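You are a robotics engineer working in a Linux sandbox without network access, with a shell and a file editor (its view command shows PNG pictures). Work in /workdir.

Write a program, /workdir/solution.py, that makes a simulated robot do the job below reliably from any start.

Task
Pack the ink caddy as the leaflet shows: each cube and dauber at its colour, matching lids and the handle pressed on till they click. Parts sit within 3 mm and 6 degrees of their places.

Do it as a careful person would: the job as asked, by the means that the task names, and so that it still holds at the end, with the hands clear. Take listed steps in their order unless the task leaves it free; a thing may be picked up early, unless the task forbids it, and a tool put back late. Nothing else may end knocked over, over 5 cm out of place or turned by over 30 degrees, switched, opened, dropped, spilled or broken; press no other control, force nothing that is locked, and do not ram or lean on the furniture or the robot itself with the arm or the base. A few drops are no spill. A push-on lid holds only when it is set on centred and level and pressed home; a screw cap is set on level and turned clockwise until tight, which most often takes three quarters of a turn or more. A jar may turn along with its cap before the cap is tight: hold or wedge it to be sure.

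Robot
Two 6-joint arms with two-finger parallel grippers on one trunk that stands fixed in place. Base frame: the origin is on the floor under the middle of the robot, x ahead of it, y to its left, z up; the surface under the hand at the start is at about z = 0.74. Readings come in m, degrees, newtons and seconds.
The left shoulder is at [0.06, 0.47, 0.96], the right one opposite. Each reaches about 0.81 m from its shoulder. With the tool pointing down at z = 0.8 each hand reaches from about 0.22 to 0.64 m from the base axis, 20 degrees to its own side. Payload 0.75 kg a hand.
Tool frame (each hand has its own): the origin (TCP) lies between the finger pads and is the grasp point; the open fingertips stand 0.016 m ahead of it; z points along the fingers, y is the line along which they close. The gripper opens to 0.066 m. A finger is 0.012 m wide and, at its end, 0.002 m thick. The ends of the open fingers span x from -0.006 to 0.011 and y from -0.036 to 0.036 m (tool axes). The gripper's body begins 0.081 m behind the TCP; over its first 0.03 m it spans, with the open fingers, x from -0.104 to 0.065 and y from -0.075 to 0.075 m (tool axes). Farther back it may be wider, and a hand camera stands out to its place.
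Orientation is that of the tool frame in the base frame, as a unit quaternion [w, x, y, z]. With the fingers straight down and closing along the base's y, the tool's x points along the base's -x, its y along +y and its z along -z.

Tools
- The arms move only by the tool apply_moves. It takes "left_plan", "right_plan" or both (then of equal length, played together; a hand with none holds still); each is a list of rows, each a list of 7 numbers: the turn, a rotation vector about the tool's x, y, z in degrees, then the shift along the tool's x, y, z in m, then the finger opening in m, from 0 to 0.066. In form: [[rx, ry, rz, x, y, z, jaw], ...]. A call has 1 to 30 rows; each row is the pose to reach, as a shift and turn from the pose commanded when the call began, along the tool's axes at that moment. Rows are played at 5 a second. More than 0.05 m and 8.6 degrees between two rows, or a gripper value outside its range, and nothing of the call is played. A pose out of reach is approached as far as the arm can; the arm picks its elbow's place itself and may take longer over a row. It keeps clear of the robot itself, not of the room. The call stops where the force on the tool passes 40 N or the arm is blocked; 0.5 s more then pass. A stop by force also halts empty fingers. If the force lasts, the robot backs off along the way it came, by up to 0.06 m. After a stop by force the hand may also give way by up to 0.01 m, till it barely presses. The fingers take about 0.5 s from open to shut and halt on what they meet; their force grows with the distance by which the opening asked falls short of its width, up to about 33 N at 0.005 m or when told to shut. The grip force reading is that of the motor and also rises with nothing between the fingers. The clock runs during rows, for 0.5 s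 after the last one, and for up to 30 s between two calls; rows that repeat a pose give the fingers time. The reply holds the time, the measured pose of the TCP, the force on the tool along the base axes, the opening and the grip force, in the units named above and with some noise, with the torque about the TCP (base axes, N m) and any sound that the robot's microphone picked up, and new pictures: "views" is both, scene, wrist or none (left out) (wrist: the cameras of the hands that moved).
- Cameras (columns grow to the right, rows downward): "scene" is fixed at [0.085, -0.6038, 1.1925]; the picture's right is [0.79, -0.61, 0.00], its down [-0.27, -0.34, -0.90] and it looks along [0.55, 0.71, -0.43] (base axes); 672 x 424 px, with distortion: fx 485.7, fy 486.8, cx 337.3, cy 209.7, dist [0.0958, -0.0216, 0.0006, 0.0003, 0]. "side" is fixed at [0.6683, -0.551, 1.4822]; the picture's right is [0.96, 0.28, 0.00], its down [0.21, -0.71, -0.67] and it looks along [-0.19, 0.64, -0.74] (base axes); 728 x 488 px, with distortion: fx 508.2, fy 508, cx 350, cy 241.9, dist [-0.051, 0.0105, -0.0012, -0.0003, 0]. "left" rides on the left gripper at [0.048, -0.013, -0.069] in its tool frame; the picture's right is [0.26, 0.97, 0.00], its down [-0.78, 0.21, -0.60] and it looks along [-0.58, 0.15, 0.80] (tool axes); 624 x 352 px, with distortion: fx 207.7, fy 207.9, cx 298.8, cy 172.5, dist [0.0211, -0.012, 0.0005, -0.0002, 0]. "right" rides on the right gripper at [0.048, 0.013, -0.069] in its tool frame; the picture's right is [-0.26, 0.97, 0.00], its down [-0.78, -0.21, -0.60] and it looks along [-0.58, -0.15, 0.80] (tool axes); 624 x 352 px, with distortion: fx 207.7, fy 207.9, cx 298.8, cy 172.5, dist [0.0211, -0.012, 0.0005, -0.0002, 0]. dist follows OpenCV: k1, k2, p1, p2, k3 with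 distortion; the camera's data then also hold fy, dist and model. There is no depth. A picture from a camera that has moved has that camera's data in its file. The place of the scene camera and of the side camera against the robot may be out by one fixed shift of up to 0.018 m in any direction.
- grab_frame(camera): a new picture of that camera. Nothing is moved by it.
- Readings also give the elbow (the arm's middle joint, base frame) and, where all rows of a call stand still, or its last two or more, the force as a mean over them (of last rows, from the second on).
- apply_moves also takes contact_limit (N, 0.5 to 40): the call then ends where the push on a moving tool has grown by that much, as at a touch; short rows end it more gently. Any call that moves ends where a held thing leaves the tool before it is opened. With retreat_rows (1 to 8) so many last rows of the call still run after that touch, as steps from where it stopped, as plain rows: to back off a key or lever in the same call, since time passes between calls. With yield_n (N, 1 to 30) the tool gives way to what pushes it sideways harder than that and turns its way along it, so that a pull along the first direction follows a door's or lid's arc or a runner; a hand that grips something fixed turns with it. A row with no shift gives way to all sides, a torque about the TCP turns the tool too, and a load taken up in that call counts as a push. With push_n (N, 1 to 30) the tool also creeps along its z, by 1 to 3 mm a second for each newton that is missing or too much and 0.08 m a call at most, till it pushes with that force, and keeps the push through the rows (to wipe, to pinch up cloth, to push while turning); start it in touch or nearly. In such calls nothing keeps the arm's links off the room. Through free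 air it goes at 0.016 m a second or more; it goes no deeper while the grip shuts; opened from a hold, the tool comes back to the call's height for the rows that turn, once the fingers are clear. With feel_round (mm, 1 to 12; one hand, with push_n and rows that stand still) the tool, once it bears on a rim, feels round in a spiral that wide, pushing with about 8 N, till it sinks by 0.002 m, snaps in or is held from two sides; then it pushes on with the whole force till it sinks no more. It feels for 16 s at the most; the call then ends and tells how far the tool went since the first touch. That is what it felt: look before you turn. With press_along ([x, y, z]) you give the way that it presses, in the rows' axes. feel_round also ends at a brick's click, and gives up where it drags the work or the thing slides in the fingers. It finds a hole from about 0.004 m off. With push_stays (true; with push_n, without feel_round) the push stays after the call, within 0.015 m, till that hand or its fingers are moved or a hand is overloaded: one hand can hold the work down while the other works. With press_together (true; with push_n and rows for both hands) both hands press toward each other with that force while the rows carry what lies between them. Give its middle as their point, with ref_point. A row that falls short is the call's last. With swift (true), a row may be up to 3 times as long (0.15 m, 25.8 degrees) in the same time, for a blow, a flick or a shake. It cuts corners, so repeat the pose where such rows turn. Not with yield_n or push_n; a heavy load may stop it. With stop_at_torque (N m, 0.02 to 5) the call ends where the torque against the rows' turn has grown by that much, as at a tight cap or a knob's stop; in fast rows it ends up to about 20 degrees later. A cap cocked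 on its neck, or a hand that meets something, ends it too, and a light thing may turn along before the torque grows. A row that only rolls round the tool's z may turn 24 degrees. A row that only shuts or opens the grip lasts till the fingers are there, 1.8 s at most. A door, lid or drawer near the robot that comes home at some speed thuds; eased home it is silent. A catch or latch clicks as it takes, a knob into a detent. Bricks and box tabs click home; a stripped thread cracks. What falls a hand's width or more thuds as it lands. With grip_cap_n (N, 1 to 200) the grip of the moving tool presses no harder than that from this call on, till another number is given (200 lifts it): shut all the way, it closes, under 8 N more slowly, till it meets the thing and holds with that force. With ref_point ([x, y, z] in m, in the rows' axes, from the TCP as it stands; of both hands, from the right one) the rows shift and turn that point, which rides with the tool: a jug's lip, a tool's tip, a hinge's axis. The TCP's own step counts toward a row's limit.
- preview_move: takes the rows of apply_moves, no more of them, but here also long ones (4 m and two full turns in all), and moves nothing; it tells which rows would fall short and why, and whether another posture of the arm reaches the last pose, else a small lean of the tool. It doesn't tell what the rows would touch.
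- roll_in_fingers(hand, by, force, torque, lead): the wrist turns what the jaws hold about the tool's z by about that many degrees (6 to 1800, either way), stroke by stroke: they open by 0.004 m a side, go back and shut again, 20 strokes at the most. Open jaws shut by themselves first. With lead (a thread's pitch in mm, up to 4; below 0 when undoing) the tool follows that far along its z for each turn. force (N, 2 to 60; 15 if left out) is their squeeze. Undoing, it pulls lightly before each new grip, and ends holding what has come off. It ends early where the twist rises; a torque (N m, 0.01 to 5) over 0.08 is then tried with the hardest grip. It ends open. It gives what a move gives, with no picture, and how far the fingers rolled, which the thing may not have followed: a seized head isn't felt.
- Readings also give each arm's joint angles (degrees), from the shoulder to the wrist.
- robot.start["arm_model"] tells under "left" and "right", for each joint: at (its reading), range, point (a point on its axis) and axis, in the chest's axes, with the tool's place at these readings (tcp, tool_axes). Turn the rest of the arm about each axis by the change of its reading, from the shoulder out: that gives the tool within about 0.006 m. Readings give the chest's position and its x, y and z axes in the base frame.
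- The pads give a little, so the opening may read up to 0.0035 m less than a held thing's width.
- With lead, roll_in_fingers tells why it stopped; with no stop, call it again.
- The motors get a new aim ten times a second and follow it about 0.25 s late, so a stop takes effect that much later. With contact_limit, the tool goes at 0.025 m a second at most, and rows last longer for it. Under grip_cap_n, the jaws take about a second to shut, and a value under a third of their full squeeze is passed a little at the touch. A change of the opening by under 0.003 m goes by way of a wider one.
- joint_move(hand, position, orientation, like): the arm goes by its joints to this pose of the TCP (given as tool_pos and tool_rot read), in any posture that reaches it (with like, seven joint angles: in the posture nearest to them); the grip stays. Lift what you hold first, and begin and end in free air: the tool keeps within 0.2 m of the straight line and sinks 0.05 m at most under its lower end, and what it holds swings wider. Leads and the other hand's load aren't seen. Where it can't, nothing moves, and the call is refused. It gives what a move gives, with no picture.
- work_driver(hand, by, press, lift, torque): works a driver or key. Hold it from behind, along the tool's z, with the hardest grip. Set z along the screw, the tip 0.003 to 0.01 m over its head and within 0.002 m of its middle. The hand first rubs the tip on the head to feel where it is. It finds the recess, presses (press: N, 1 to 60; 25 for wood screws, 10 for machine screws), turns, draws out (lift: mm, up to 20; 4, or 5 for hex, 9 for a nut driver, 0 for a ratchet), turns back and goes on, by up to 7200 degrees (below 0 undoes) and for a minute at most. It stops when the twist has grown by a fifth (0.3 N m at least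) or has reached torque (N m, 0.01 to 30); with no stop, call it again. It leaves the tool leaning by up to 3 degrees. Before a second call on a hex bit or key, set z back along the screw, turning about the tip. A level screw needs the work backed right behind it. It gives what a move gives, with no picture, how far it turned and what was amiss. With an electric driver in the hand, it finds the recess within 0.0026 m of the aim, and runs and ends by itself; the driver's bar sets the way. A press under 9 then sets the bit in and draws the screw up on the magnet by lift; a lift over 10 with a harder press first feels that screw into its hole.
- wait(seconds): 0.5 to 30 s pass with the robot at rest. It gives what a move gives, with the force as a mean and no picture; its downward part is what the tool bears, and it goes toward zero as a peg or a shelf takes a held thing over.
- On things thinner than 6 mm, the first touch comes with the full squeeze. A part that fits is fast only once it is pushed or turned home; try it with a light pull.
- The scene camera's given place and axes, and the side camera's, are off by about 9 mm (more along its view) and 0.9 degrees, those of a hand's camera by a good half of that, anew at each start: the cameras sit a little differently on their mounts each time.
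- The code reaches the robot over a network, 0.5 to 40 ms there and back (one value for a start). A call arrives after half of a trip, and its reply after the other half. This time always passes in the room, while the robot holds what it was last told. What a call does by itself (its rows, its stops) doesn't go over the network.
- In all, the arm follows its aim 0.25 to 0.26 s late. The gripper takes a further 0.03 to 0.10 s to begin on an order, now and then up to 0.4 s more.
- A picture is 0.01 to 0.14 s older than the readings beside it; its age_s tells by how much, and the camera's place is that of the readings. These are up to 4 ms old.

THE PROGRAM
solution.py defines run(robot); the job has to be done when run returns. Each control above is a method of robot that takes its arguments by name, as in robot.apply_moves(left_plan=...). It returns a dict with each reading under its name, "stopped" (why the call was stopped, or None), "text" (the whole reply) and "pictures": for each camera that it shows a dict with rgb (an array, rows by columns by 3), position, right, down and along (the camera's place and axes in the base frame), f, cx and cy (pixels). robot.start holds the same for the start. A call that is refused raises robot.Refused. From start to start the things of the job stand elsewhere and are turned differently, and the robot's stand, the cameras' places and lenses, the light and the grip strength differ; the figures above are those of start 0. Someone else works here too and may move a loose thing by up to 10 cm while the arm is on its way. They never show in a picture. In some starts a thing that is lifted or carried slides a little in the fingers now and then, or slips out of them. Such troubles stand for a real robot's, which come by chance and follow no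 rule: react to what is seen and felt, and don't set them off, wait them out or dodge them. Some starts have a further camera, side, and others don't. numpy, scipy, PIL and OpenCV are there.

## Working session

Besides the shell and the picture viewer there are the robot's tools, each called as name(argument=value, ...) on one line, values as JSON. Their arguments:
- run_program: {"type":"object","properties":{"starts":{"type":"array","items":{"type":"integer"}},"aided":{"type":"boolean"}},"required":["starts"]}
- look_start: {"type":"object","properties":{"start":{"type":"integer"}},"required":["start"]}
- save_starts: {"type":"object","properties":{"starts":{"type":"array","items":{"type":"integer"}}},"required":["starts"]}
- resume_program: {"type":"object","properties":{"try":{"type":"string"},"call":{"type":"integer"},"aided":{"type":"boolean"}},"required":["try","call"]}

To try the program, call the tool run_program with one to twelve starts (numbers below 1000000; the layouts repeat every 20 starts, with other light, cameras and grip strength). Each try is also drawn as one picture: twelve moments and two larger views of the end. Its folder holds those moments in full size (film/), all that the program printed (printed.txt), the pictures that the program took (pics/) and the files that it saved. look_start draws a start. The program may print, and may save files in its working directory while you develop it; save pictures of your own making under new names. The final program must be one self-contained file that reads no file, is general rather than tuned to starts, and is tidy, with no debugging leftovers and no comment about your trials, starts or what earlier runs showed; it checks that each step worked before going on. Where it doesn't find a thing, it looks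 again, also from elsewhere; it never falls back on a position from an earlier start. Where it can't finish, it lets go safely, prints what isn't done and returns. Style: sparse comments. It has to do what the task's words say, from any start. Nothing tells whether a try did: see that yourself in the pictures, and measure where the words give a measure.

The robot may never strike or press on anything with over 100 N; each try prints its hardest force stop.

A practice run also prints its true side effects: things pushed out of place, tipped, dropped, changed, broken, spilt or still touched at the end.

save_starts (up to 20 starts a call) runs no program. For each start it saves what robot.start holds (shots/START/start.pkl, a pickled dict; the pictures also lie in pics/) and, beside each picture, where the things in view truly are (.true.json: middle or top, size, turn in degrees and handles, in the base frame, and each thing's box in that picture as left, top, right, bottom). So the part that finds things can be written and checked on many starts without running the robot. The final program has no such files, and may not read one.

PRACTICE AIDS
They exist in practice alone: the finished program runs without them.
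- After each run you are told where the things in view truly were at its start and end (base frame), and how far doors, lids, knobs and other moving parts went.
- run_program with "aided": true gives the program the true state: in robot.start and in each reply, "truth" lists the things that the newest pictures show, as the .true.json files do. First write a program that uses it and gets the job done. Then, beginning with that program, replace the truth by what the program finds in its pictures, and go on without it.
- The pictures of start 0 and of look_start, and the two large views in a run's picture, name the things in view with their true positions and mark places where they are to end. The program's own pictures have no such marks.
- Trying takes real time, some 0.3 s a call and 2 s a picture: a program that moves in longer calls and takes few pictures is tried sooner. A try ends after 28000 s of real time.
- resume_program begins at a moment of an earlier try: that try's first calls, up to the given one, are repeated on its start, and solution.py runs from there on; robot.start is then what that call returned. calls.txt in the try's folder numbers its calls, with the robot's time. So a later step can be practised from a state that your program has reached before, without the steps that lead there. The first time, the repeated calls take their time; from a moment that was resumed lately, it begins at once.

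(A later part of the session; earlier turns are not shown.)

```bash
cd /workdir && cat src/j_job.py
```

```text
# ---------------------------------------------------------------- the job

SURVEY = {"right": [(0.58, -0.15), (0.56, -0.36), (0.45, -0.36), (0.45, -0.15), (0.32, -0.13), (0.32, -0.36)],
          "left": [(0.32, 0.18), (0.48, 0.2), (0.65, 0.23), (0.67, 0.43), (0.49, 0.43), (0.34, 0.42)]}
OUTSKIRTS = [(0.52, 0.03), (0.33, 0), (0.76, 0.36), (0.6, 0.55), (0.42, 0.56), (0.68, -0.26), (0.5, -0.52), (0.34, -0.52)]
NUDGES = np.array([(0, 0), (0, 0), (1.5, 0), (-1.5, 0), (0, 1.5), (0, -1.5)]) * MM
MOST_MOVES = 12


class Job:
    def __init__(self, robot):
        self.robot, self.calibration, self.scene = robot, Calibration(), Scene()
        self.planner = Planner(self.scene, self.calibration)
        self.arms = {hand: Arm(robot, hand, self.calibration) for hand in SIDE}
        self.marks, self.random = itertools.count(), np.random.default_rng(0)
        self.arm, self.caddy_known, self.troubled = self.arms["left"], False, False

    @property
    def clicks(self):
        """How many parts have been heard to click on and not to come off."""
        return sum(arm.clicks for arm in self.arms.values())

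    @property
    def latched(self):
        return [part for part in self.scene.parts if part.packed and part.clicks]

    @property
    def hands(self):
        """Both hands; first the one that travelled last."""
        return sorted(SIDE, key=lambda hand: hand != self.arm.hand)

    # getting about

    def travel(self, arm, T):
        """Goes to a pose, as low as it can while keeping well clear of everything."""
        outline, obstacles, start, best = arm.outline(), self.scene.obstacles(), arm.target, (None, -np.inf)
        for height in TABLE + np.arange(0.075, 0.25, 0.015):
            ends = [moved(A, max(0, height - apply(A, outline)[:, 2].min()) * Z) for A in (start, T)]
            path = arc(arm.hand, *arm.joints_for(np.array(ends)))
            points = apply(np.array([self.calibration.tool(arm.hand, q) for q in path]), outline)
            room = min(points[..., 2].min() - TABLE - 0.05, gaps(obstacles, points).min())
            best = better(best, (arm.line(start, ends[0]) + path + arm.line(ends[1], T), room - height / 50))
            if room > 0.014:
                break
        self.arm = arm
        arm.play(best[0])

    def clear_hands(self):
        for hand in self.hands:
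            if not self.arms[hand].parked:
                self.travel(self.arms[hand], parking(hand))

    def use(self, hand):
        """Gives an arm to work with, once the other is out of its way."""
        if not self.arms[OTHER[hand]].parked:
            self.clear_hands()
        return self.arms[hand]

    def behold(self, spot, distance, swerve=0, hands=tuple(SIDE)):
        hand, tool = self.planner.vantage(np.array([*spot[:2], TABLE + 0.01]), distance, swerve, hands)
        arm = self.use(hand)
        arm.jaw = OPEN
        self.travel(arm, tool)
        return arm.look()

    # looking

    def learn_mount(self, arm):
        best = Fit(None)
        for heading in (0, 30, -30, 60):
            arm.play(arc(arm.hand, arm.aim, arm.joints_for(parking(arm.hand) @ frame(rz(rad(heading))))))
            best = max(best, fit_fingers(arm.picture(), arm.hand), key=lambda fit: fit.share)
            if best.share > 0.85:
                break
        if best.share < 0.75:
            raise Setback(f"the {arm.hand} camera doesn't show the fingers")
        self.calibration.add_fingers(arm.hand, best)

    def sight_caddy(self, hand, mark, guess, stations):
        """Looks at the caddy from these distances and sides, and notes what is seen for the calibration."""
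        views, poses = [], []
        for distance, swerve in stations:
            view, fit = self.behold(guess[:3, 3], distance, swerve * SIDE[hand], [hand]), Fit(None)
            if self.scene.caddy is not None:
                fit = fit_pose([view], caddy_edges, guess, spread(3, 10), (10, 8, 6, 4, 3, 2, 2), self.scene.screens(None, guess))
            if fit.share < 0.7:
                fit = max(fit, seek_caddy(view, guess, self.scene.cargo()), key=lambda fit: fit.count)
            if fit.share > 0.55 and fit.count > 80 or fit.share > 0.68 and fit.count > 45:
                self.calibration.add_sighting(mark, view, fit)
                self.scene.put_caddy(fit.pose)
                guess, views, poses = self.scene.caddy, views + [view], poses + [fit.pose]
                if len(views) == 2:
                    self.calibration.whites.setdefault(hand, caddy_white(views, poses))
                    return views
        raise CaddyLost("the caddy is not to be seen")

    def locate_caddy(self, guess):
        """Finds the caddy with both hands, calibrates them on it and reads its colours."""
        mark, views = next(self.marks), []
        for hand in self.hands:
            views += self.sight_caddy(hand, mark, guess, [(0.18, 30), (0.12, -20), (0.22, 0), (0.15, 10), (0.26, -30)])
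            guess = self.scene.caddy
        self.recalibrate(views)
        if not self.calibration.agrees(mark):
            self.calibration.forget(mark)
            raise CaddyLost("the views of the caddy disagree")
        self.scene.put_caddy(self.calibration.pose_of(mark))
        self.scene.assign(read_slots(views, self.scene.caddy))
        self.caddy_known = True
        return mark, views

    def recalibrate(self, views):
        self.calibration.solve()
        for view in views:
            self.calibration.place(view)

    def survey(self):
        scene = self.scene
        for arm in self.arms.values():
            self.learn_mount(arm)
        mark, views = self.locate_caddy(flat(0.5, 0.02))
        for hand in self.hands:
            views += [self.behold(spot, 0.18, 15 * SIDE[hand], [hand]) for spot in SURVEY[hand]]
        for hand, mat in scene.mats.items():
            mat.pose = seek_mat(views, hand)
            for view in views:
                fit = fit_pose([view], mat.edges, mat.pose, spread(1, 6), (10, 8, 6, 4, 3, 2, 2))
                if fit.share > 0.6 and fit.count > 40:
                    self.calibration.add_sighting(hand, view, fit)
        self.recalibrate(views)
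        scene.put_caddy(self.calibration.pose_of(mark))
        scene.leaflet = seek_leaflet(views)
        for hand, mat in scene.mats.items():
            if hand not in self.calibration.places:
                raise Setback(f"the {hand} mat is not to be seen")
            mat.pose = self.calibration.pose_of(hand)
        scene.handle.pose, scene.handle.lost = scene.seats(scene.handle)[0], False
        for part in scene.parts[:-1]:
            pose, score = scene.find(part, views)
            if score > FOUND:
                part.pose, part.lost = pose, False
            self.robot.wait(seconds=0.5)

    def search(self, part):
        """Looks for a part, from where it was last or the like of it lie outward; what is seen is checked from another side."""
        scene, best = self.scene, (None, FOUND)
        start = scene.mats["right" if part.clicks else "left"].pose[:2, 3] if part.pose is None else part.middle[:2]
        for spot in sorted([start, *SURVEY["left"], *SURVEY["right"], *OUTSKIRTS], key=lambda spot: norm(start - spot)):
            swerve = self.random.uniform(10, 35) * self.random.choice((1, -1))
            view = self.behold(spot + self.random.uniform(-0.02, 0.02, 2), 0.15 + part.height / 2, swerve)
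            pose, score = scene.find(part, [view]) if part.pose is None else scene.trace(part, part.pose, [view], np.inf)
            if score > 0.7 * FOUND:
                second = self.behold(pose[:3, 3], 0.11 + part.height / 2, -swerve, [view.hand])
                best = better(best, scene.trace(part, pose, [view, second], 0.05))
            if best[1] > SURE:
                break
        if best[0] is None:
            raise Setback("it is not to be seen")
        part.pose, part.lost = best[0], False

    def looks_seated(self, part):
        """Whether a close look from one of several sides shows the part in its place, or none shows it to be missing."""
        scene, verdicts = self.scene, []
        for swerve in (20, -20, 55, -55):
            if not any(verdicts):
                view = self.behold(apply(scene.caddy, part.place[:3, 3]), 0.13 + 0.05 * scene.handle.handled, swerve)
                verdicts.append(scene.seated(part, view, scene.follow_caddy(view)))
        return any(verdicts) or False not in verdicts

    def inspect(self):
        """Presses home what was heard to come off, and looks the packed parts over; those out of place have to be sought."""
        scene = self.scene
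        for part in reversed(self.latched):
            if self.clicks < len(self.latched):
                self.press(part)
        covered = [cube for cube, lid in zip(scene.cubes, scene.lids) if lid.packed]
        verdicts = {part: [] for part in scene.parts if part.packed and part not in covered}
        for hand, swerve in itertools.product(self.hands, (25, -25)):
            if verdicts:
                view = self.behold(scene.caddy[:3, 3], 0.17, swerve * SIDE[hand], [hand])
                caddy = scene.follow_caddy(view)
                verdicts = {part: [*earlier, verdict] for part, earlier in verdicts.items()
                            if not (verdict := scene.seated(part, view, caddy))}
        missing = [part for part in verdicts if False in verdicts[part] and not self.looks_seated(part)]
        for part in missing:
            part.packed, part.lost = False, True
        if missing:
            raise Setback("not in place: " + ", ".join(map(str, missing)))

    # handling

    def pick(self, arm, part, move):
        scene, grasp = self.scene, move.grasp
        part.pose, arm.jaw, arm.grasp = move.source, move.opening, grasp
        tool = part.pose @ grasp.tool
        self.travel(arm, moved(tool, 0.065 * unit(grasp.way_out(tool) - tool[:3, 2])))
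        scene.update(arm.look(), part)
        tool, (distance, angle) = part.pose @ grasp.tool, apart(part.pose, move.source)
        blocked = gaps(scene.things(part), apply(tool[None], gripper(arm.jaw))).min() < 0
        if part.lost or distance > 0.012 or angle > 12 or blocked:
            raise Setback("things are not as they were last seen")
        arm.slide(moved(tool, 0.02 * grasp.way_out(tool)))
        pose, score = scene.trace(part, part.pose, [arm.look()], 0.025)
        distance, angle = apart(pose, part.pose)
        if score < 0.7 * FOUND or distance > 0.012 or angle > 15:
            part.pose, part.lost = (pose, False) if score > FOUND else (part.pose, True)
            raise Setback("it is not as it seemed")
        part.pose, part.handled, tool = pose, True, pose @ grasp.tool
        arm.slide(moved(tool, 0.016 * grasp.way_out(tool)))
        arm.work([(tool, 0 * Z)], 5 * MM)
        miss = (tool - arm.pose)[:3, 3]
        if 4 * MM < norm(miss - MM * Z) < 8 * MM:
            arm.work([(moved(tool, 0.5 * miss), 0 * Z)], 5 * MM)
        if norm((tool - arm.pose)[:3, 3] - MM * Z) > 4.5 * MM:
            raise Setback("the fingers don't get round it")
        hold = grasp.centred(inv(arm.pose) @ part.pose)
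        arm.grip(0)
        if not -3.6 * MM < arm.opening - grasp.width < 0:
            arm.grip(move.opening)
            part.lost = True
            raise Setback("the fingers don't hold it squarely")
        arm.load, arm.hold = part, hold
        part.pose, part.lost = None, True
        arm.slide(moved(arm.pose, 0.025 * upward(tool)), 0.008)

    def check_hold(self, arm, views):
        """Measures how the part sits in the fingers. Gives how well that shows."""
        fit = arm.load.fit_held(views, arm.pose, arm.hold)
        if fit.share > SURE:
            arm.hold = fit.pose
        return fit.share

    def release(self, arm, opening, way, force=0 * Z):
        part = arm.load
        arm.relax(force)
        part.pose, arm.load = arm.pose @ arm.hold, None
        arm.grip(opening)
        arm.slide(moved(arm.pose, 0.045 * way), 0.015)

    def put_down(self, arm, target):
        part = arm.load
        self.travel(arm, moved(target, 0.018 * Z) @ inv(arm.hold))
        self.check_hold(arm, [arm.look()])
        with suppress(Setback):
            arm.slide(moved(target, 0.01 * Z) @ inv(arm.hold))
            arm.work([(moved(target, -MM * Z) @ inv(arm.hold), -2 * Z)])
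        if arm.load:
            self.release(arm, part.width + 13 * MM, -arm.pose[:3, 2])
            part.pose, part.lost = target, False

    def hover(self, arm, place, observer):
        """Brings the load over its place, and measures both. Gives the caddy's pose."""
        scene, part, caddy, plain = self.scene, arm.load, self.scene.caddy, 0
        planned = caddy @ place @ arm.grasp.tool
        for move in (self.travel, Arm.slide, Arm.slide, Arm.slide):
            tool = caddy @ place @ inv(arm.hold)
            tool = moved(tool, (part.depth + 0.016) * Z + part.aside(caddy, tool))
            distance, angle = apart(arm.pose, tool)
            if plain > SURE and distance < 6 * MM and angle < 4:
                break
            if apart(tool, planned)[1] > 25:
                raise Setback("it has turned in the fingers")
            move(arm, tool if plain > SURE or move is not Arm.slide else moved(tool, 0.012 * Z + self.random.uniform(-8, 8, 3) * MM))
            views, load = [watcher.look() for watcher in (observer, arm) if watcher], part.solids(arm.pose @ arm.hold)
            sights = [scene.follow_caddy(view, load) for view in views]
            caddy = sights[-1]
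            for view, seen in zip(views, sights):
                view.pose = caddy @ inv(seen) @ view.pose
            plain = self.check_hold(arm, views)
        if plain < SURE - 0.05 * (1 + part.doubts):
            part.doubts += 1
            raise Setback("it doesn't sit in the fingers as it should")
        return caddy

    def insert(self, arm, place, observer):
        """Sets the load into its place, trying a little to each side where it doesn't go in."""
        part, clicks, deep = arm.load, self.clicks, 0
        for retries, nudge in enumerate(NUDGES):
            caddy = self.hover(arm, place, observer)
            goal = caddy @ place @ shift(*nudge)
            corner = np.sign(apply(inv(goal), shoulder(arm.hand))) * [1, 1, 0]
            above, entry, *home = [(goal @ pose @ inv(arm.hold), goal[:3, :3] @ force) for pose, force in part.way_in(corner)]

            def offset():
                return apply(inv(goal), (arm.pose @ arm.hold)[:3, 3])

            def in_line():
                return norm(offset()[:2]) < (3.2 if part.clicks else 6.5) * MM
            arm.settle(above[0])
            arm.work([entry])
            if offset()[2] < part.entered and in_line():
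                arm.work(home)
                for force in part.presses:
                    if self.clicks == clicks and offset()[2] > -4 * MM and in_line():
                        arm.work([(home[-1][0], -force * Z)])
                deep += offset()[2] < min(2.5 * MM, part.depth / 3 + 0.3 * MM * retries) and in_line()
            if self.clicks == clicks and deep <= part.clicks:
                arm.relax()
            if self.clicks > clicks or deep > part.clicks:
                return self.scene.put_caddy(moved(caddy, goal[:3, :3] @ np.clip(offset(), -2.5 * MM, 2.5 * MM)))
            arm.slide(moved(arm.pose, (part.depth + 0.01) * Z), 0.008)
        raise Setback("it doesn't go in")

    def press(self, part):
        """Presses a part that sits in its place home with the shut fingertips. Tells whether it clicked."""
        top, clicks = part.place @ shift(z=part.height), self.clicks
        hand, heading, lean = self.planner.hooking(apply(self.scene.caddy, top[:3, 3]), 0 * Z)
        arm = self.use(hand)
        arm.jaw = 0

        def touching(caddy, height):
            return pointing(apply(caddy @ top, height * Z), heading, lean) @ shift(*-TIP)
        self.travel(arm, touching(self.scene.caddy, 0.025))
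        caddy = self.scene.follow_caddy(arm.look())
        arm.settle(touching(caddy, 5 * MM))
        for force in (3, 12, 18, 25):
            if self.clicks == clicks:
                arm.work([(touching(caddy, -MM), -force * Z)])
        arm.relax()
        arm.slide(moved(arm.pose, 0.04 * Z), 0.01)
        return self.clicks > clicks

    def transfer(self, part, move):
        scene, arm, observer = self.scene, self.use(move.hand), None
        place = inv(scene.caddy) @ move.target
        self.pick(arm, part, move)
        if not move.packs:
            return self.put_down(arm, move.target)
        if part is scene.handle:
            observer = self.arms[OTHER[arm.hand]]
            observer.jaw = OPEN
            self.travel(observer, self.planner.lookout(observer.hand, move.target @ inv(arm.hold)))
        clicks = self.clicks
        self.insert(arm, place, observer)
        self.release(arm, part.width + part.leeway, Z, -5 * Z * part.clicks)
        done = self.clicks > clicks
        if not part.clicks:
            with suppress(CaddyLost):
                view = arm.look()
                done = scene.seated(part, view, scene.follow_caddy(view))
        if not (done or self.confirm(part)):
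            raise Setback("it isn't firmly in its place")
        scene.note_packed(part)

    def confirm(self, part):
        """Whether a part that lies about in its place is properly there; one that hasn't clicked is pressed home."""
        if part.clicks and self.clicks <= len(self.latched):
            return self.press(part)
        return self.looks_seated(part)

    def draw_caddy(self):
        """Hooks the shut fingers into one of the caddy's holes and pulls it closer."""
        scene = self.scene
        hook, pull, poses = self.planner.haul()
        lane = [CADDY_BOXES[0].placed(pose) for pose in poses[2:]]
        for part in scene.parts:
            if not (part.lost or part.packed) and min(box.distance(apply(part.pose, part.hull)).min() for box in lane) < 0.012:
                move = self.planner.plan(part, lane)
                if move:
                    return self.transfer(part, move)
        hand, heading, lean = self.planner.hooking(apply(scene.caddy, hook), pull)
        arm = self.use(hand)
        arm.jaw = 0

        def hooked(caddy, height):
            return pointing(apply(caddy, hook + height * Z), heading, lean) @ shift(*-TIP)
        self.travel(arm, hooked(scene.caddy, 0.025))
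        caddy = scene.follow_caddy(arm.look())
        arm.settle(hooked(caddy, 3 * MM))
        self.caddy_known, start = False, hooked(caddy, -6 * MM)
        arm.work([(start, -6 * Z)])
        drawing = 6 * unit(pull) - 7 * Z
        arm.work([(start, drawing), (moved(start, pull), drawing)], 6 * MM)
        arm.relax()
        scene.put_caddy(moved(poses[-1], (arm.pose - moved(start, pull))[:3, 3]))
        arm.slide(moved(arm.pose, 0.04 * Z), 0.01)

    def advance(self, part):
        """Does the next thing that is needed to get a part packed."""
        scene = self.scene
        if norm(scene.caddy[:2, 3] - (BERTH, 0)) > 0.045 and not all(dauber.packed for dauber in scene.daubers) and not scene.handle.packed:
            return self.draw_caddy()
        if part.lost:
            self.search(part)
        goal = scene.caddy @ part.place
        distance, angle = apart(goal, part.like(part.pose, goal))
        if distance < 7 * MM and angle < 8 and self.confirm(part):
            return scene.note_packed(part)
        move = self.planner.plan(part)
        if move and move.packs and part is scene.handle and part.handled:
            self.inspect()
            move = self.planner.plan(part)
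        if move:
            return self.transfer(part, move)
        for other in scene.neighbours(part):
            if move := self.planner.plan(other, part.solids(part.pose)):
                return self.transfer(other, move)
        part.lost = True
        raise Setback("no way to take it")

    def withdraw(self):
        """Backs off after a setback, and puts down what is still held."""
        last, other = (self.arms[hand] for hand in self.hands)
        other.synchronise()
        other.relax()
        last.relax()
        last.slide(moved(last.pose, 0.035 * (upward if last.load or not last.grasp else last.grasp.way_out)(last.pose)), 0.01)
        for hand, arm in self.arms.items():
            if arm.load:
                self.put_down(self.use(hand), self.planner.rest_for(arm.load, hand, arm.grasp))
        self.troubled = False

    def recover(self):
        """Puts right what an earlier setback has left undone."""
        if self.troubled:
            self.withdraw()
        if self.scene.caddy is not None and not self.caddy_known:
            self.locate_caddy(self.scene.caddy)
            self.inspect()

    def attempt(self, action, *arguments):
        """Whether the action came through."""
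        try:
            self.recover()
            action(*arguments)
            return True
        except (Setback, self.robot.Refused) as setback:
            print(", ".join([*map(str, arguments), str(setback)]))
            self.troubled, self.caddy_known = True, self.caddy_known and not isinstance(setback, CaddyLost)
            return False

    def work_through(self, steps):
        """Whether all parts of these steps got packed; one that gives trouble waits for the others of its step."""
        while open_steps := [waiting for step in steps if (waiting := [part for part in step if not part.packed])]:
            part = min(open_steps[0], key=lambda part: part.moves // 4)
            if part.moves == MOST_MOVES:
                return False
            part.moves += 1
            self.attempt(self.advance, part)
        return True

    def pack(self):
        """Does the leaflet's steps in their order, each followed by an inspection. Tells whether the last one found no fault."""
        if not any(self.attempt(self.survey) for _ in range(3)):
            return False
        for part in self.scene.parts:
            if part.lost:
                self.attempt(self.search, part)
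        steps, sound = [], False
        for step in self.scene.steps:
            steps.append(step)
            for _ in range(3):
                if not self.work_through(steps):
                    return False
                if sound := self.attempt(self.inspect):
                    break
        return sound

    def finish(self):
        self.caddy_known = True
        for _ in range(4):
            if self.attempt(self.clear_hands):
                break


def run(robot):
    job = Job(robot)
    sound = job.pack()
    job.finish()
    undone = [str(part) for part in job.scene.parts if not part.packed]
    print("The caddy is packed." if sound else "Not done: " + ", ".join(undone + ["the last inspection"]))
```

```bash
cd /workdir && cat src/i_plan.py src/h_scene.py
```

```text
# ---------------------------------------------------------------- planning

REGRASP, BERTH = 6, 0.325
BACK = Box(shift(0.9, 0, TABLE), (0.22, 0.9, 0.11))


def gaps(boxes, points):
    """The distance of each box from each set of points."""
    low, high = points.min((0, 1)), points.max((0, 1))
    rows = [box.distance(points).min(1) for box in boxes if box.distance((low + high) / 2) < norm(high - low) / 2 + 0.02]
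    return np.array([np.ones(len(points)), *rows])


def trail(caddy, hook, pull):
    """The caddy's poses as a point of it is pulled along the table."""
    poses = [caddy]
    for step in [pull / 12] * 12:
        arm = poses[-1][:3, :3] @ hook * [1, 1, 0]
        R = rz(np.cross(arm, step)[2] / (0.07 ** 2 + arm @ arm))
        poses.append(frame(R @ poses[-1][:3, :3], poses[-1][:3, 3] + step + arm - R @ arm))
    return np.array(poses)


class Move:
    """One hand takes a part from a pose to another, or to its place."""

    def __init__(self, hand, grasp, opening, source, target, packs):
        self.hand, self.grasp, self.opening = hand, grasp, opening
        self.source, self.target, self.packs = source, target, packs


class Planner:
    """Chooses poses by their cost, which is infinite where an arm doesn't reach or the gripper would touch something."""

    def __init__(self, scene, calibration):
        self.scene, self.calibration = scene, calibration

    def strain(self, hand, tools):
        q = self.calibration.joints(hand, np.array([tools, moved(tools, 0.06 * Z)]))
        slack = deg(np.minimum(q - LOWEST, HIGHEST - q)).min((0, -1))
        shunned = sum(10 * np.exp(-(norm(q[0] - end, axis=-1) / rad(10)) ** 2) for end in self.calibration.dead_ends[hand])
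        return np.where(slack > 0, 2 * np.exp(-abs(slack) / 6) + 0.15 * q[0, ..., 5] ** 2 + shunned, np.inf)

    def crowding(self, tools, opening, but=None):
        points = apply(tools, gripper(opening))
        sweep = np.concatenate([points + rise * upward(tools)[:, None] for rise in (0, 0.02, 0.05)], 1)
        below, beside = gaps([WORKTOP, *self.scene.floors()], points), gaps(self.scene.obstacles(but), sweep)
        cost = 1.5 * np.exp(-abs(below) / (3 * MM)).sum(0) + 3 * np.exp(-abs(beside) / (4 * MM)).sum(0)
        return np.where(np.minimum(below.min(0), beside.min(0)) > 0, cost, np.inf)

    def costs(self, part, poses, opening, most_roll=5):
        """The cost of holding the part, by its pose, the hand, the grasp and the side that is taken."""
        tools = poses[:, None, None] @ part.spins @ np.array([[grasp.tool] for grasp in part.grasps])
        lean, roll = deg(np.arctan2(-tools[..., 2, 0], -tools[..., 2, 2])), deg(np.arcsin(abs(tools[..., 2, 1]).clip(0, 1)))
        worth = (abs(lean) < 62) & (roll < most_roll)
        tools, cost = tools[worth], ((lean[worth] - 12) / 25) ** 2 + (roll[worth] / 14) ** 2
        cost = cost + np.array([self.strain(hand, tools) for hand in SIDE])
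        reached = np.isfinite(cost).any(0)
        if reached.any():
            cost[:, reached] += self.crowding(tools[reached], opening, part)
        costs = np.full((2, *worth.shape), np.inf)
        costs[:, worth] = cost
        return costs.swapaxes(0, 1)

    def rests(self, part, opening, avoid=()):
        """Poses of the part at a few clear spots of the table, and their costs."""
        grid = np.stack(np.meshgrid(np.arange(0.26, 0.6, 0.02), np.arange(-0.44, 0.45, 0.02), TABLE), -1).reshape(-1, 3)
        boxes = [*self.scene.floors(), *self.scene.obstacles(part), *avoid]
        room = np.min([box.distance(grid) for box in boxes], 0)
        spots = [grid[(np.minimum(room, 0.08) - 0.2 * norm(grid[:, :2] - anchor, axis=1) + (room > 0.04)).argmax()]
                 for anchor in ((0.34, 0.3), (0.34, -0.3), (0.5, 0))]
        groups = [part.rests(spot) for spot in spots]
        poses, costs = np.concatenate(groups), np.concatenate([self.costs(part, group, opening) for group in groups])
        costs[gaps(boxes, apply(poses, part.crust)).min(0) < 6 * MM] = np.inf
        return poses, costs

    def plan(self, part, avoid=None):
        """The first move of the cheapest way to the part's place; or, with boxes to avoid, a move to a clear spot."""
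        goal = self.scene.caddy @ part.place
        last = self.costs(part, goal[None], part.width + part.leeway)
        last[:, :, [not part.pitches[0] <= grasp.pitch <= part.pitches[1] for grasp in part.grasps]] = np.inf
        for opening in part.width + np.array([13, 6]) * MM:
            first = self.costs(part, part.pose[None], opening, 32)[0]
            poses, costs, onward = goal[None], last, np.zeros(1)
            if avoid is not None:
                poses, costs = self.rests(part, opening, avoid)
                onward = REGRASP * (poses[:, 2, 2] < 0.5)
            elif not (first.min(-1) + last.min(-1)).min() < REGRASP + first.min() + last.min():
                poses, costs = (np.concatenate(pair) for pair in zip((poses, costs), self.rests(part, opening)))
                between_poses = (costs.min(-1)[:, None] + costs.min(-1)).min((2, 3)) + REGRASP
                onward = np.r_[0, np.full(len(poses) - 1, np.inf)]
                for _ in range(3):
                    onward = np.minimum(onward, (between_poses + onward).min(1))
            total = first.min(-1) + costs.min(-1) + onward[:, None, None]
            k, hand, way = np.unravel_index(total.argmin(), total.shape)
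            if np.isfinite(total.min()):
                source, target = (part.spins[cost[hand, way].argmin()] for cost in (first, costs[k]))
                return Move(list(SIDE)[hand], part.grasps[way], opening, part.pose @ source, poses[k] @ target, avoid is None and k == 0)
        return None

    def rest_for(self, part, hand, grasp):
        """Where a hand can put down the part it holds."""
        poses, costs = self.rests(part, part.width + 13 * MM)
        costs = costs[:, list(SIDE).index(hand), part.grasps.index(grasp)]
        k, side = np.unravel_index(costs.argmin(), costs.shape)
        return poses[k] @ part.spins[side]

    def vantage(self, spot, distance, swerve=0, hands=tuple(SIDE)):
        """The hand and the tool pose that look down on a spot most easily."""
        leans, options = np.arange(0, 46, 5), []
        for hand, short in itertools.product(hands, (0, 0.04, 0.08, 0.14, 0.24, 0.36)):
            aim = spot + short * unit((parking(hand)[:3, 3] - spot) * [1, 1, 0])
            tools = pointing(aim, bearing(hand, aim) + swerve, leans) @ shift(0.01, 0, -distance)
            costs = self.strain(hand, tools) + self.crowding(tools, OPEN) + (leans / 20) ** 2 + 150 * short
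            costs[gaps([BACK], apply(tools, gripper(OPEN))).min(0) < 0] = np.inf
            options += [(cost, hand, tool) for cost, tool in zip(costs, tools)]
        cost, hand, tool = min(options, key=lambda option: option[0])
        if not np.isfinite(cost):
            raise Setback("no arm can look there")
        return hand, tool

    def lookout(self, hand, holder):
        """A pose from which a hand sees both legs of the handle while the other hand, at this pose, sets it in."""
        headings = np.arange(-180, 180, 10)
        tools = pointing(apply(self.scene.caddy, 0.045 * Z), headings, 40) @ shift(0.02, 0, -0.185)
        other = Box(holder @ shift(-0.02, 0, -0.15), (0.09, 0.08, 0.1))
        costs = self.strain(hand, tools) + self.crowding(tools, OPEN) + 4 * np.cos(rad(headings) - yaw_of(self.scene.caddy)) ** 2
        costs += 5 * np.exp(-gaps([other], apply(tools, gripper(OPEN))).min(0) / 0.012)
        costs += 10 * (SIDE[hand] * np.sin(rad(headings)) > 0.2)
        return tools[costs.argmin()]

    def haul(self):
        """The hole by which to draw the caddy into both arms' reach, the pull, and the poses that it passes."""
        scene, options = self.scene, []
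        rim = apply(shift(z=5 * MM), square_edges(np.zeros(3), 0.104, 0.086, DARK, 9)[:, :3])
        taken = [dauber.place[:2, 3] for dauber in scene.daubers if dauber.packed]
        for hook, y in itertools.product(map(hole, SLOTS), np.arange(-0.03, 0.031, 0.015)):
            if not any(norm(hook[:2] - place) < MM for place in taken):
                pull = np.array([BERTH, y, TABLE]) - scene.caddy[:3, 3]
                poses = trail(scene.caddy, hook, pull)
                points = apply(poses[1:], rim)
                loose = [box for part in scene.parts if not (part.lost or part.packed) for box in part.solids(part.pose)]
                cost = abs(poses[-1, 1, 3]) / 0.02 + apart(poses[0], poses[-1])[1] / 15 - poses[0, :3, :3] @ hook @ unit(pull) / 0.05
                cost += 6 * np.exp(-gaps(scene.floors(), points).min() / 0.006) + 2 * (gaps(loose, points).min(1) < 0.012).sum()
                options.append((cost, hook, pull, poses))
        return min(options, key=lambda option: option[0])[1:]

    def hooking(self, spot, pull):
        """The hand, heading and lean with which the fingertips get from a spot to the end of a pull."""
        leans, options = np.arange(10, 41, 2.5), []
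        for hand, swerve in itertools.product(SIDE, (0, 15, -15)):
            heading = bearing(hand, spot) + swerve
            ends = [pointing(end, heading, leans) @ shift(*-TIP) for end in (spot, spot + pull)]
            costs = self.strain(hand, ends[0]) + self.strain(hand, ends[1]) + (leans / 15) ** 2 + abs(heading) / 60
            costs += self.crowding(moved(ends[0], 0.008 * Z), 0)
            options += [(cost, hand, heading, lean) for cost, lean in zip(costs, leans)]
        if not np.isfinite(min(options)[0]):
            raise Setback("no fingertips get there")
        return min(options)[1:]


# ---------------------------------------------------------------- what is where

JITTER = np.r_[np.zeros((1, 6)), np.random.default_rng(0).normal(size=(120, 6))]
HALO = unit(np.array([way for way in itertools.product((-1, -0.4, 0.4, 1), repeat=3) if max(map(abs, way)) == 1]))
HALO /= abs(HALO).max(1, keepdims=True)
WORKTOP, STAND = Box(shift(0.5, 0, TABLE - 0.05), (0.6, 0.9, 0.05)), Box(shift(0, 0, 0.8), (0.178, 0.7, 0.043))
WAYS = rz(rad(range(0, 360, 45)))[:, :2, 0]
FOUND, SURE = 0.3, 0.45


def top_of(boxes, points, grow=0.0):
    """Height of the highest of these upright boxes at each point, or of the table."""
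    height = np.full(points.shape[:-1], TABLE)
    for box in boxes:
        inside = abs((points - box.pose[:3, 3]) @ box.pose[:3, :2]) < box.half[:2] + grow
        height = np.maximum(height, (inside[..., 0] & inside[..., 1]) * (box.pose[2, 3] + box.half[2]))
    return height


def better(*finds):
    return max(finds, key=lambda find: find[1])


class Scene:
    """Where everything was last seen."""

    def __init__(self):
        self.mats, self.handle = both_mats(), Handle()
        self.cubes, self.lids, self.daubers = ([kind(colour) for colour in HUES] for kind in (Cube, Lid, Dauber))
        self.steps = [self.cubes, self.lids, self.daubers, [self.handle]]
        self.parts = sum(self.steps, [])
        self.caddy = self.leaflet = None

    def floors(self):
        return [mat.felt.placed(mat.pose) for mat in self.mats.values() if mat.pose is not None]

    def holders(self):
        holders = [box.placed(mat.pose) for mat in self.mats.values() if mat.pose is not None for box in mat.holders]
        return holders + [box.placed(self.caddy) for box in CADDY_BOXES if self.caddy is not None]

    def things(self, but=None, lost_too=False):
        parts = [part for part in self.parts if but not in part.guises and part.pose is not None and (lost_too or not part.lost)]
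        return [box for part in parts for box in part.solids(part.pose)]

    def neighbours(self, part):
        """The loose parts that may keep the gripper from a part: the two nearest, then the handle."""
        loose = [other for other in self.parts if not (other.lost or other.packed or other is part)]
        distances = {other: norm(apply(other.pose, other.crust) - part.middle, axis=1).min() for other in loose}
        near = sorted((other for other in loose if distances[other] < 0.8 * other.height + 0.06), key=distances.get)
        return [other for other in near if other is not self.handle][:2] + [other for other in near if other is self.handle]

    def cargo(self):
        return [box for part in self.parts if part.packed for box in part.solids(part.place)]

    def obstacles(self, but=None):
        leaflet = [] if self.leaflet is None else [LEAFLET.placed(self.leaflet)]
        return [STAND, *leaflet, *self.holders(), *self.things(but, lost_too=True)]

    def assign(self, slots):
        self.handle.place, self.handle.marking = shift(z=DECK), CADDY_BOXES[0]
        for cube, lid, dauber in zip(self.cubes, self.lids, self.daubers):
            slot = slots[cube.colour]
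            cube.place, lid.place = shift(*pocket(slot)), shift(*pocket(slot, POCKET_FLOOR + 14.4 * MM))
            dauber.place = shift(*hole(slot, DECK))
            for part in (*cube.guises, lid, dauber):
                part.marking = block(17, 38, 20, 39, 56 * slot[0], 41 * slot[1])

    def put_caddy(self, pose):
        self.caddy = flat(*pose[:2, 3], yaw_of(pose))
        for part in self.parts:
            if part.packed:
                part.pose = self.caddy @ part.place

    def note_packed(self, part):
        part.pose, part.lost, part.packed = self.caddy @ part.place, False, True

    def follow_caddy(self, view, screens=()):
        """The caddy's pose as this view has it."""
        screens = [*self.screens(None, self.caddy), *screens]
        best = Fit(None)
        for step in [(0, 0), *(5 * MM * WAYS), *(11 * MM * WAYS)]:
            fit = fit_pose([view], caddy_edges, self.caddy @ shift(*step), spread(1.5, 4), (8, 6, 4, 3, 2, 2), screens)
            best = max(best, fit, key=lambda fit: fit.share * (fit.count > 20))
            if best.share > 0.62:
                break
        if best.share < 0.52:
            raise CaddyLost("the caddy is not where it was")
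        self.put_caddy(best.pose)
        return best.pose

    def likeness(self, part, poses, views):
        """How well the colours in the views agree with the part at each pose, from 0 to 1, and how much of it is in view."""
        halo = apply(part.painted.pose, HALO * (part.painted.half + 3.5 * MM))
        groups = [(spots[:, :3], spots[:, 3:], shade or part.shade) for shade, spots in part.skin.items()]
        score, shown = 1, []
        for spots, normals, shade in groups + [(halo, None, part.shade)]:
            points = apply(poses, spots)
            bare = 1 if normals is None else points[..., 2] > top_of(self.holders(), points, -2 * MM) - MM
            agreed = weights = seen = np.zeros(len(poses))
            for view in views:
                pixels = view.project(points)
                free = view.usable(pixels)
                if not free.any():
                    continue
                eye = (view.pose[:3, 3] - poses[:, None, :3, 3]) @ poses[:, :3, :3]
                value = view.has(shade, pixels)
                if normals is None:
                    excused = part.marking.placed(self.caddy).hides(2 * points - view.pose[:3, 3], view.pose[:3, 3])
                    value, facing = np.maximum(1 - value, 0.85 * excused), ~part.tinged.hides(2 * spots - eye, eye, 2.5 * MM)
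                else:
                    facing = np.maximum((unit(eye - spots) * normals) @ np.ones(3) - 0.15, 0)
                weight, nearness = facing * bare * free, (0.15 / norm(eye[:, 0], axis=1)) ** 2
                seen = np.maximum(seen, weight.sum(1) / (facing.sum(1) + 1e-6))
                agreed, weights = agreed + nearness * (weight * value).sum(1), weights + nearness * weight.sum(1)
            score = score * ((agreed + 0.1) / (weights + 0.2)) ** (2 if normals is None else 1 if shade == part.shade else 0.5)
            shown.append(seen)
        return score, shown[0]

    def resting(self, part, turns, view, pixel):
        """Poses with these turns in which the part rests on something and its paint shows at the pixel."""
        centre, levels = part.painted.pose[:3, 3], TABLE + np.array([[0], [MAT], [DECK], [SPINE]])
        hull = apply(frame(turns), part.hull - centre)
        lowest = hull[np.arange(len(turns)), hull[..., 2].argmin(1)]
        middles = view.on_plane(pixel, levels - lowest[:, 2])
        caddy = [box.placed(self.caddy) for box in CADDY_BOXES]
        floor, top = top_of(self.floors(), middles + lowest, -8 * MM), top_of(self.floors() + caddy, middles + lowest, 11 * MM)
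        return frame(turns, middles - turns @ centre)[(floor < levels + 2 * MM) & (top > levels - 2 * MM)]

    def unrest(self, part, poses):
        """How far the part would be from resting at each pose: sunk into something, or unsupported on one side."""
        points = apply(poses, part.crust)
        aside = (points - apply(poses, [part.height / 2 * Z]))[..., :2] @ WAYS.T > -4 * MM
        upright = poses[:, 2, 2, None] > 0.99
        clear = np.min([box.distance(points) for box in [WORKTOP, *self.floors()]], 0)
        for box in self.holders():
            clear = np.minimum(clear, np.where(upright, abs(box.distance(points)), box.distance(points)))
        for box in self.things(part):
            if box.distance(poses[:, :3, 3]).min() < 0.05:
                clear = np.minimum(clear, box.distance(points))
        least = clear.min(1)
        return np.where(aside, clear[..., None], 1).min(1).max(1) - least + np.maximum(abs(least) - 2.5 * MM, 0)

    def possible(self, part, poses):
        """No part is inside another or behind the leaflet, only an upright one can be inside a holder, and most lie the right way up."""
        core, page = apply(poses, np.outer([0.15, 0.5, 0.85], part.height * Z)), LEAFLET.placed(self.leaflet)
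        free = (poses[:, 2, 2] > 0.9) | (np.min([box.distance(core) for box in self.holders()], (0, 2)) > MM)
        free &= ~page.hides(core[:, 1] - 6 * MM * X, core[:, 1] - 0.3 * self.leaflet[:3, 0])
        for box in self.things(part):
            free &= box.distance(core[:, 1]) > -MM
        if part is self.handle:
            return free
        usual = np.where(poses[:, 2, 2] > (-0.5 if part.round else 0.5), 1, 0.5)
        return free * usual * (0.5 + 0.5 / (1 + (self.unrest(part, poses) / (3 * MM)) ** 4))

    def merit(self, part, poses, views):
        likeness, shown = self.likeness(part, poses, views)
        looks, merit = likeness * np.minimum(shown / 0.8, 1), np.zeros(len(poses))
        best = np.argsort(-looks)[:20]
        merit[best] = looks[best] * self.possible(part, poses[best])
        return merit

    def screens(self, part, pose):
        """The boxes that may hide some of a thing."""
        boxes = self.things(part) + self.holders() if part else self.things(lost_too=True)
        return [box for box in boxes if box.distance(pose[:3, 3]) < (0.08 if part else 0.15)]

    def lodged(self, part, pose):
        """The handle's place along its bar shows badly from above; while it is in its stand, that gives it."""
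        along, *across = apply(inv(pose), self.seats(self.handle)[0][:3, 3])
        return pose @ shift(along) if part is self.handle and abs(along) < 0.025 and norm(across) < 0.012 else pose

    def refit(self, part, guess, views):
        """Fits a guessed pose to the colours and then to the edges; a level part stays level. Gives the pose and how good it is."""
        pose, level, centre = guess, not 0.04 < abs(guess[2, 2]) < 0.999, part.painted.pose[:3, 3]
        for scale in (1, 0.4):
            steps = JITTER * scale * spread([0, 0, 6], [3.5, 3.5, 0]) * part.looseness
            turns = rz(steps[:, 2]) @ pose[:3, :3]
            poses = frame(turns, apply(pose, centre) + steps[:, 3:] - turns @ centre)
            pose = poses[(self.likeness(part, poses, views)[0] - 0.01 * norm(JITTER, axis=1)).argmax()]
        sigma = spread([0.5, 0.5, 8], [3, 3, 1.5]) if level else spread(15, [3, 3, 2.5])
        starts = self.lodged(part, guess), self.lodged(part, pose)
        fits = [part.fit(views, start, shift(*apply(start, centre)), sigma, self.screens(part, start)) for start in starts]
        merits = self.merit(part, np.array([fit.pose for fit in fits]), views)
        scores = [min(2 * merit, np.sqrt(merit), 1.5 * (1 - fit.hidden) ** 2) * fit.share for fit, merit in zip(fits, merits)]
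        return part.like(fits[np.argmax(scores)].pose, guess), max(scores) * (1 if level else 0.9)

    def seats(self, part):
        """Poses in which a holder would keep the part, or in which it may be stuck."""
        stand = [self.mats["right"].pose @ frame(rz(np.pi / 2), SOCKETS[0].pose[0, 3] * X + MAT * Z)] * (part is self.handle)
        rack = [self.mats["left"].pose @ shift(*spot[:2], MAT) for spot in RACK_HOLES] * part.round
        stuck = [*part.askew, *frame(tilted([15], range(0, 360, 45), [0]), part.depth / 2 * Z)] * part.handled
        return [*stand, *rack, *(self.caddy @ part.place @ pose for pose in (np.eye(4), *stuck) if part in self.parts)]

    def shown(self, part, pose, view):
        return self.likeness(part, pose[None], [view])[1][0] > 0.5

    def find(self, part, views, around=(0, 0, 0), within=np.inf):
        """Searches the views for the part, or only so near to a spot. Gives the best pose and how good it is."""
        patches, twins = [], [box for twin in self.parts if twin is not part and twin.colour == part.colour and not twin.lost
                              for box in twin.solids(twin.pose)]
        for view, shade in itertools.product(views, {part.colour or part.shade, part.shade}):
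            for pixel, area in view.patches(shade, part.tile):
                spot, eye = view.on_plane(pixel, TABLE + 0.02), view.pose[:3, 3]
                size = np.sqrt(area) * norm(spot - eye) / view.focal[0] / part.width
                printed = LEAFLET.placed(self.leaflet).hides(view.on_plane(pixel, TABLE + 0.06), eye)
                taken = any(box.hides(view.on_plane(pixel, TABLE), eye) for box in twins)
                near = norm(spot - eye) < 0.45 and abs(spot[1]) < 0.65 and norm((spot - around)[:2]) < within
                if near and 0.3 < size < 3 and not (printed or taken):
                    patches.append((view, pixel))
        best, groups = (None, 0), [[] for _ in part.attitudes + part.mishaps * part.handled]
        groups[0] += [seat for seat in self.seats(part) if norm((seat[:3, 3] - around)[:2]) < within]
        for guesses, turns in zip(groups, part.attitudes + part.mishaps):
            for view, pixel in patches:
                poses = self.resting(part, turns, view, pixel)
                if len(poses):
                    guesses += list(poses[np.argsort(-self.merit(part, poses, [view]))[:3]])
            scores = self.merit(part, np.array(guesses), views) if guesses else []
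            for score, guess in sorted(zip(scores, guesses), key=lambda pair: -pair[0])[:3]:
                if score > max(0.4 * best[1], 0.03):
                    close = sorted(views, key=lambda view: norm((view.pose - guess)[:3, 3]) - self.shown(part, guess, view))
                    best = better(best, self.refit(part, guess, close[:3]))
        return best

    def trace(self, part, guess, views, within):
        """The part's pose, at or within a distance of a guess, and how good it is."""
        best = None, -1
        for guise in part.guises if part.handled else [part]:
            if best[1] < SURE:
                best = better(best, self.refit(guise, guess, views))
                other, rival = self.find(guise, views, guess[:3, 3], within) if best[1] < 0.8 else best
                if rival > 1.1 * best[1]:
                    best = part.like(other, guess), rival
        return best

    def update(self, view, focus):
        """Follows a part and the loose parts around it."""
        spot = focus.middle
        pose, score = self.trace(focus, focus.pose, [view], 0.14)
        focus.pose, focus.lost = (pose, False) if score > FOUND else (focus.pose, True)
        for part in self.parts:
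            distance = 0.1 if part.lost else norm(part.middle - spot)
            if not (part is focus or part.packed) and distance < 0.18:
                near = distance < 0.09 and self.shown(part, part.pose, view)
                pose, score = self.trace(part, part.pose, [view], 0.05) if near else self.find(part, [view], spot, 0.08)
                if score > SURE:
                    part.pose, part.lost = pose, False

    def seated(self, part, view, caddy):
        """Whether the view, which has the caddy at this pose, shows the part in its place; None where that is hidden or glares."""
        goal, eye, spots = caddy @ part.place, view.pose[:3, 3], part.skin[None]
        screens, points = self.screens(part, goal), apply(goal, spots[:, :3])
        facing = np.maximum((unit(eye - points) * (spots[:, 3:] @ goal[:3, :3].T)).sum(1) - 0.15, 0)
        hidden = np.any([box.hides(points, eye, np.clip(box.distance(points).min() / 4 - MM, -MM, 4 * MM)) for box in screens], 0)
        agreed, glare = view.has(part.shade, view.project(points)), sample(view.rgb, view.project(points)).max(1) > 242
        weights = facing * view.shows(points) * ~hidden * np.maximum(agreed, ~glare)
        if weights.sum() <= 0.5 * facing.sum():
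            return None
        fit = part.fit([view], goal, goal, spread(2.5, 2), screens)
        distance, angle = apart(goal, part.like(fit.pose, goal))
        home, *askew = (part.fit([view], goal @ pose, goal @ pose, spread(0.7, 0.6), screens).share for pose in (np.eye(4), *part.askew))
        margin = np.interp(norm(eye - goal[:3, 3]), (0.14, 0.24), (0.12, 0.2))
        square = distance < 3 * MM and angle < 4 and max(askew, default=0) < home + margin
        return bool(square and fit.share * np.average(agreed, weights=weights) > 0.34)
```

```bash
cd /workdir && ls runs | tail -30; ls runs/037_start112 runs/037_start112/film; cat runs/037_start112/printed.txt; cat shots/0/pics/*side*.true.json 2>/dev/null | head -c 2500; ls shots/0 shots/0/pics
```

```text
035_start80
035_start81
035_start82
035_start83
035_start84
035_start85
036_start100
036_start101
036_start102
036_start103
036_start104
036_start105
036_start106
036_start107
036_start108
036_start109
036_start110
036_start111
037_start112
037_start113
037_start114
037_start115
037_start116
037_start117
037_start118
037_start119
037_start120
037_start121
037_start122
037_start123
runs/037_start112:
calls.txt
film
film.png
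pics
printed.txt
solution.py

runs/037_start112/film:
00_0s.png
01_44s.png
02_82s.png
03_117s.png
04_171s.png
05_243s.png
06_305s.png
07_426s.png
08_590s.png
09_738s.png
10_867s.png
11_969s.png
red cube, the caddy is not where it was
The caddy is packed.
{"time_s": 0.0, "things": [{"name": "weighted ink caddy", "centre": [0.518, 0.055, 0.756], "size": [0.2, 0.164, 0.032], "yaw": -90.0, "tilt": 0, "foot_top_z": [0.74, 0.772], "box": [297, 211, 409, 311]}, {"name": "red ink cube", "centre": [0.41, 0.31, 0.755], "size": [0.033, 0.033, 0.02], "yaw": 129.0, "tilt": 15, "foot_top_z": [0.74, 0.771], "box": [331, 155, 351, 172]}, {"name": "red dauber", "centre": [0.763, 0.341, 0.764], "size": [0.016, 0.016, 0.048], "yaw": -71.0, "tilt": 0, "foot_top_z": [0.74, 0.788]}, {"name": "orange ink cube", "centre": [0.523, 0.382, 0.759], "size": [0.033, 0.033, 0.02], "yaw": -88.0, "tilt": 0, "foot_top_z": [0.749, 0.769], "box": [388, 143, 404, 160]}, {"name": "orange dauber", "centre": [0.59, 0.271, 0.773], "size": [0.016, 0.016, 0.048], "yaw": -88.0, "tilt": 0, "foot_top_z": [0.749, 0.797], "box": [412, 173, 421, 190]}, {"name": "yellow ink cube", "centre": [0.454, 0.207, 0.759], "size": [0.033, 0.033, 0.02], "yaw": -1.0, "tilt": 0, "foot_top_z": [0.749, 0.769], "box": [336, 187, 356, 205]}, {"name": "yellow dauber", "centre": [0.588, 0.351, 0.773], "size": [0.016, 0.016, 0.048], "yaw": -88.0, "tilt": 0, "foot_top_z": [0.749, 0.797], "box": [418, 150, 427, 167]}, {"name": "green ink cube", "centre": [0.493, 0.267, 0.759], "size": [0.033, 0.033, 0.02], "yaw": -20.0, "tilt": 0, "foot_top_z": [0.749, 0.769], "box": [360, 172, 382, 191]}, {"name": "green dauber", "centre": [0.643, 0.206, 0.753], "size": [0.016, 0.016, 0.048], "yaw": 134.0, "tilt": 76, "foot_top_z": [0.738, 0.768], "box": [423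, 211, 446, 219]}, {"name": "blue ink cube", "centre": [0.524, 0.33, 0.759], "size": [0.033, 0.033, 0.02], "yaw": -88.0, "tilt": 0, "foot_top_z": [0.749, 0.769], "box": [383, 158, 401, 174]}, {"name": "blue dauber", "centre": [0.604, 0.504, 0.764], "size": [0.016, 0.016, 0.048], "yaw": 123.0, "tilt": 0, "foot_top_z": [0.74, 0.788], "box": [436, 117, 445, 136]}, {"name": "purple ink cube", "centre": [0.408, 0.457, 0.756], "size": [0.033, 0.033, 0.02], "yaw": 43.0, "tilt": 16, "foot_top_z": [0.74, 0.771], "box": [348, 119, 366, 134]}, {"name": "purple dauber", "centre": [0.639, 0.35, 0.748], "size": [0.016, 0.016, 0.048], "yaw": -84.0, "tilt": 90, "foot_top_z": [0.737, 0.759], "box": [433, 168, 454, 178]}, {"name": "red lid", "centre": [0.515, -0.271, 0.754], "size": [0.033, 0.033, 0.011], "yaw": 75.0, "tilt": 0, "foot_top_z": [0.749, 0.76], "box": [279, 398, 309, 429]}, {"name": "orange lid", "centre": [0.428, -0.295, 0.752], "size": [0.03shots/0:
pics
start.pkl

shots/0/pics:
000_left.json
000_left.png
000_left.true.json
000_right.json
000_right.png
000_right.true.json
000_scene.json
000_scene.png
000_scene.true.json
000_side.json
000_side.png
000_side.true.json
```

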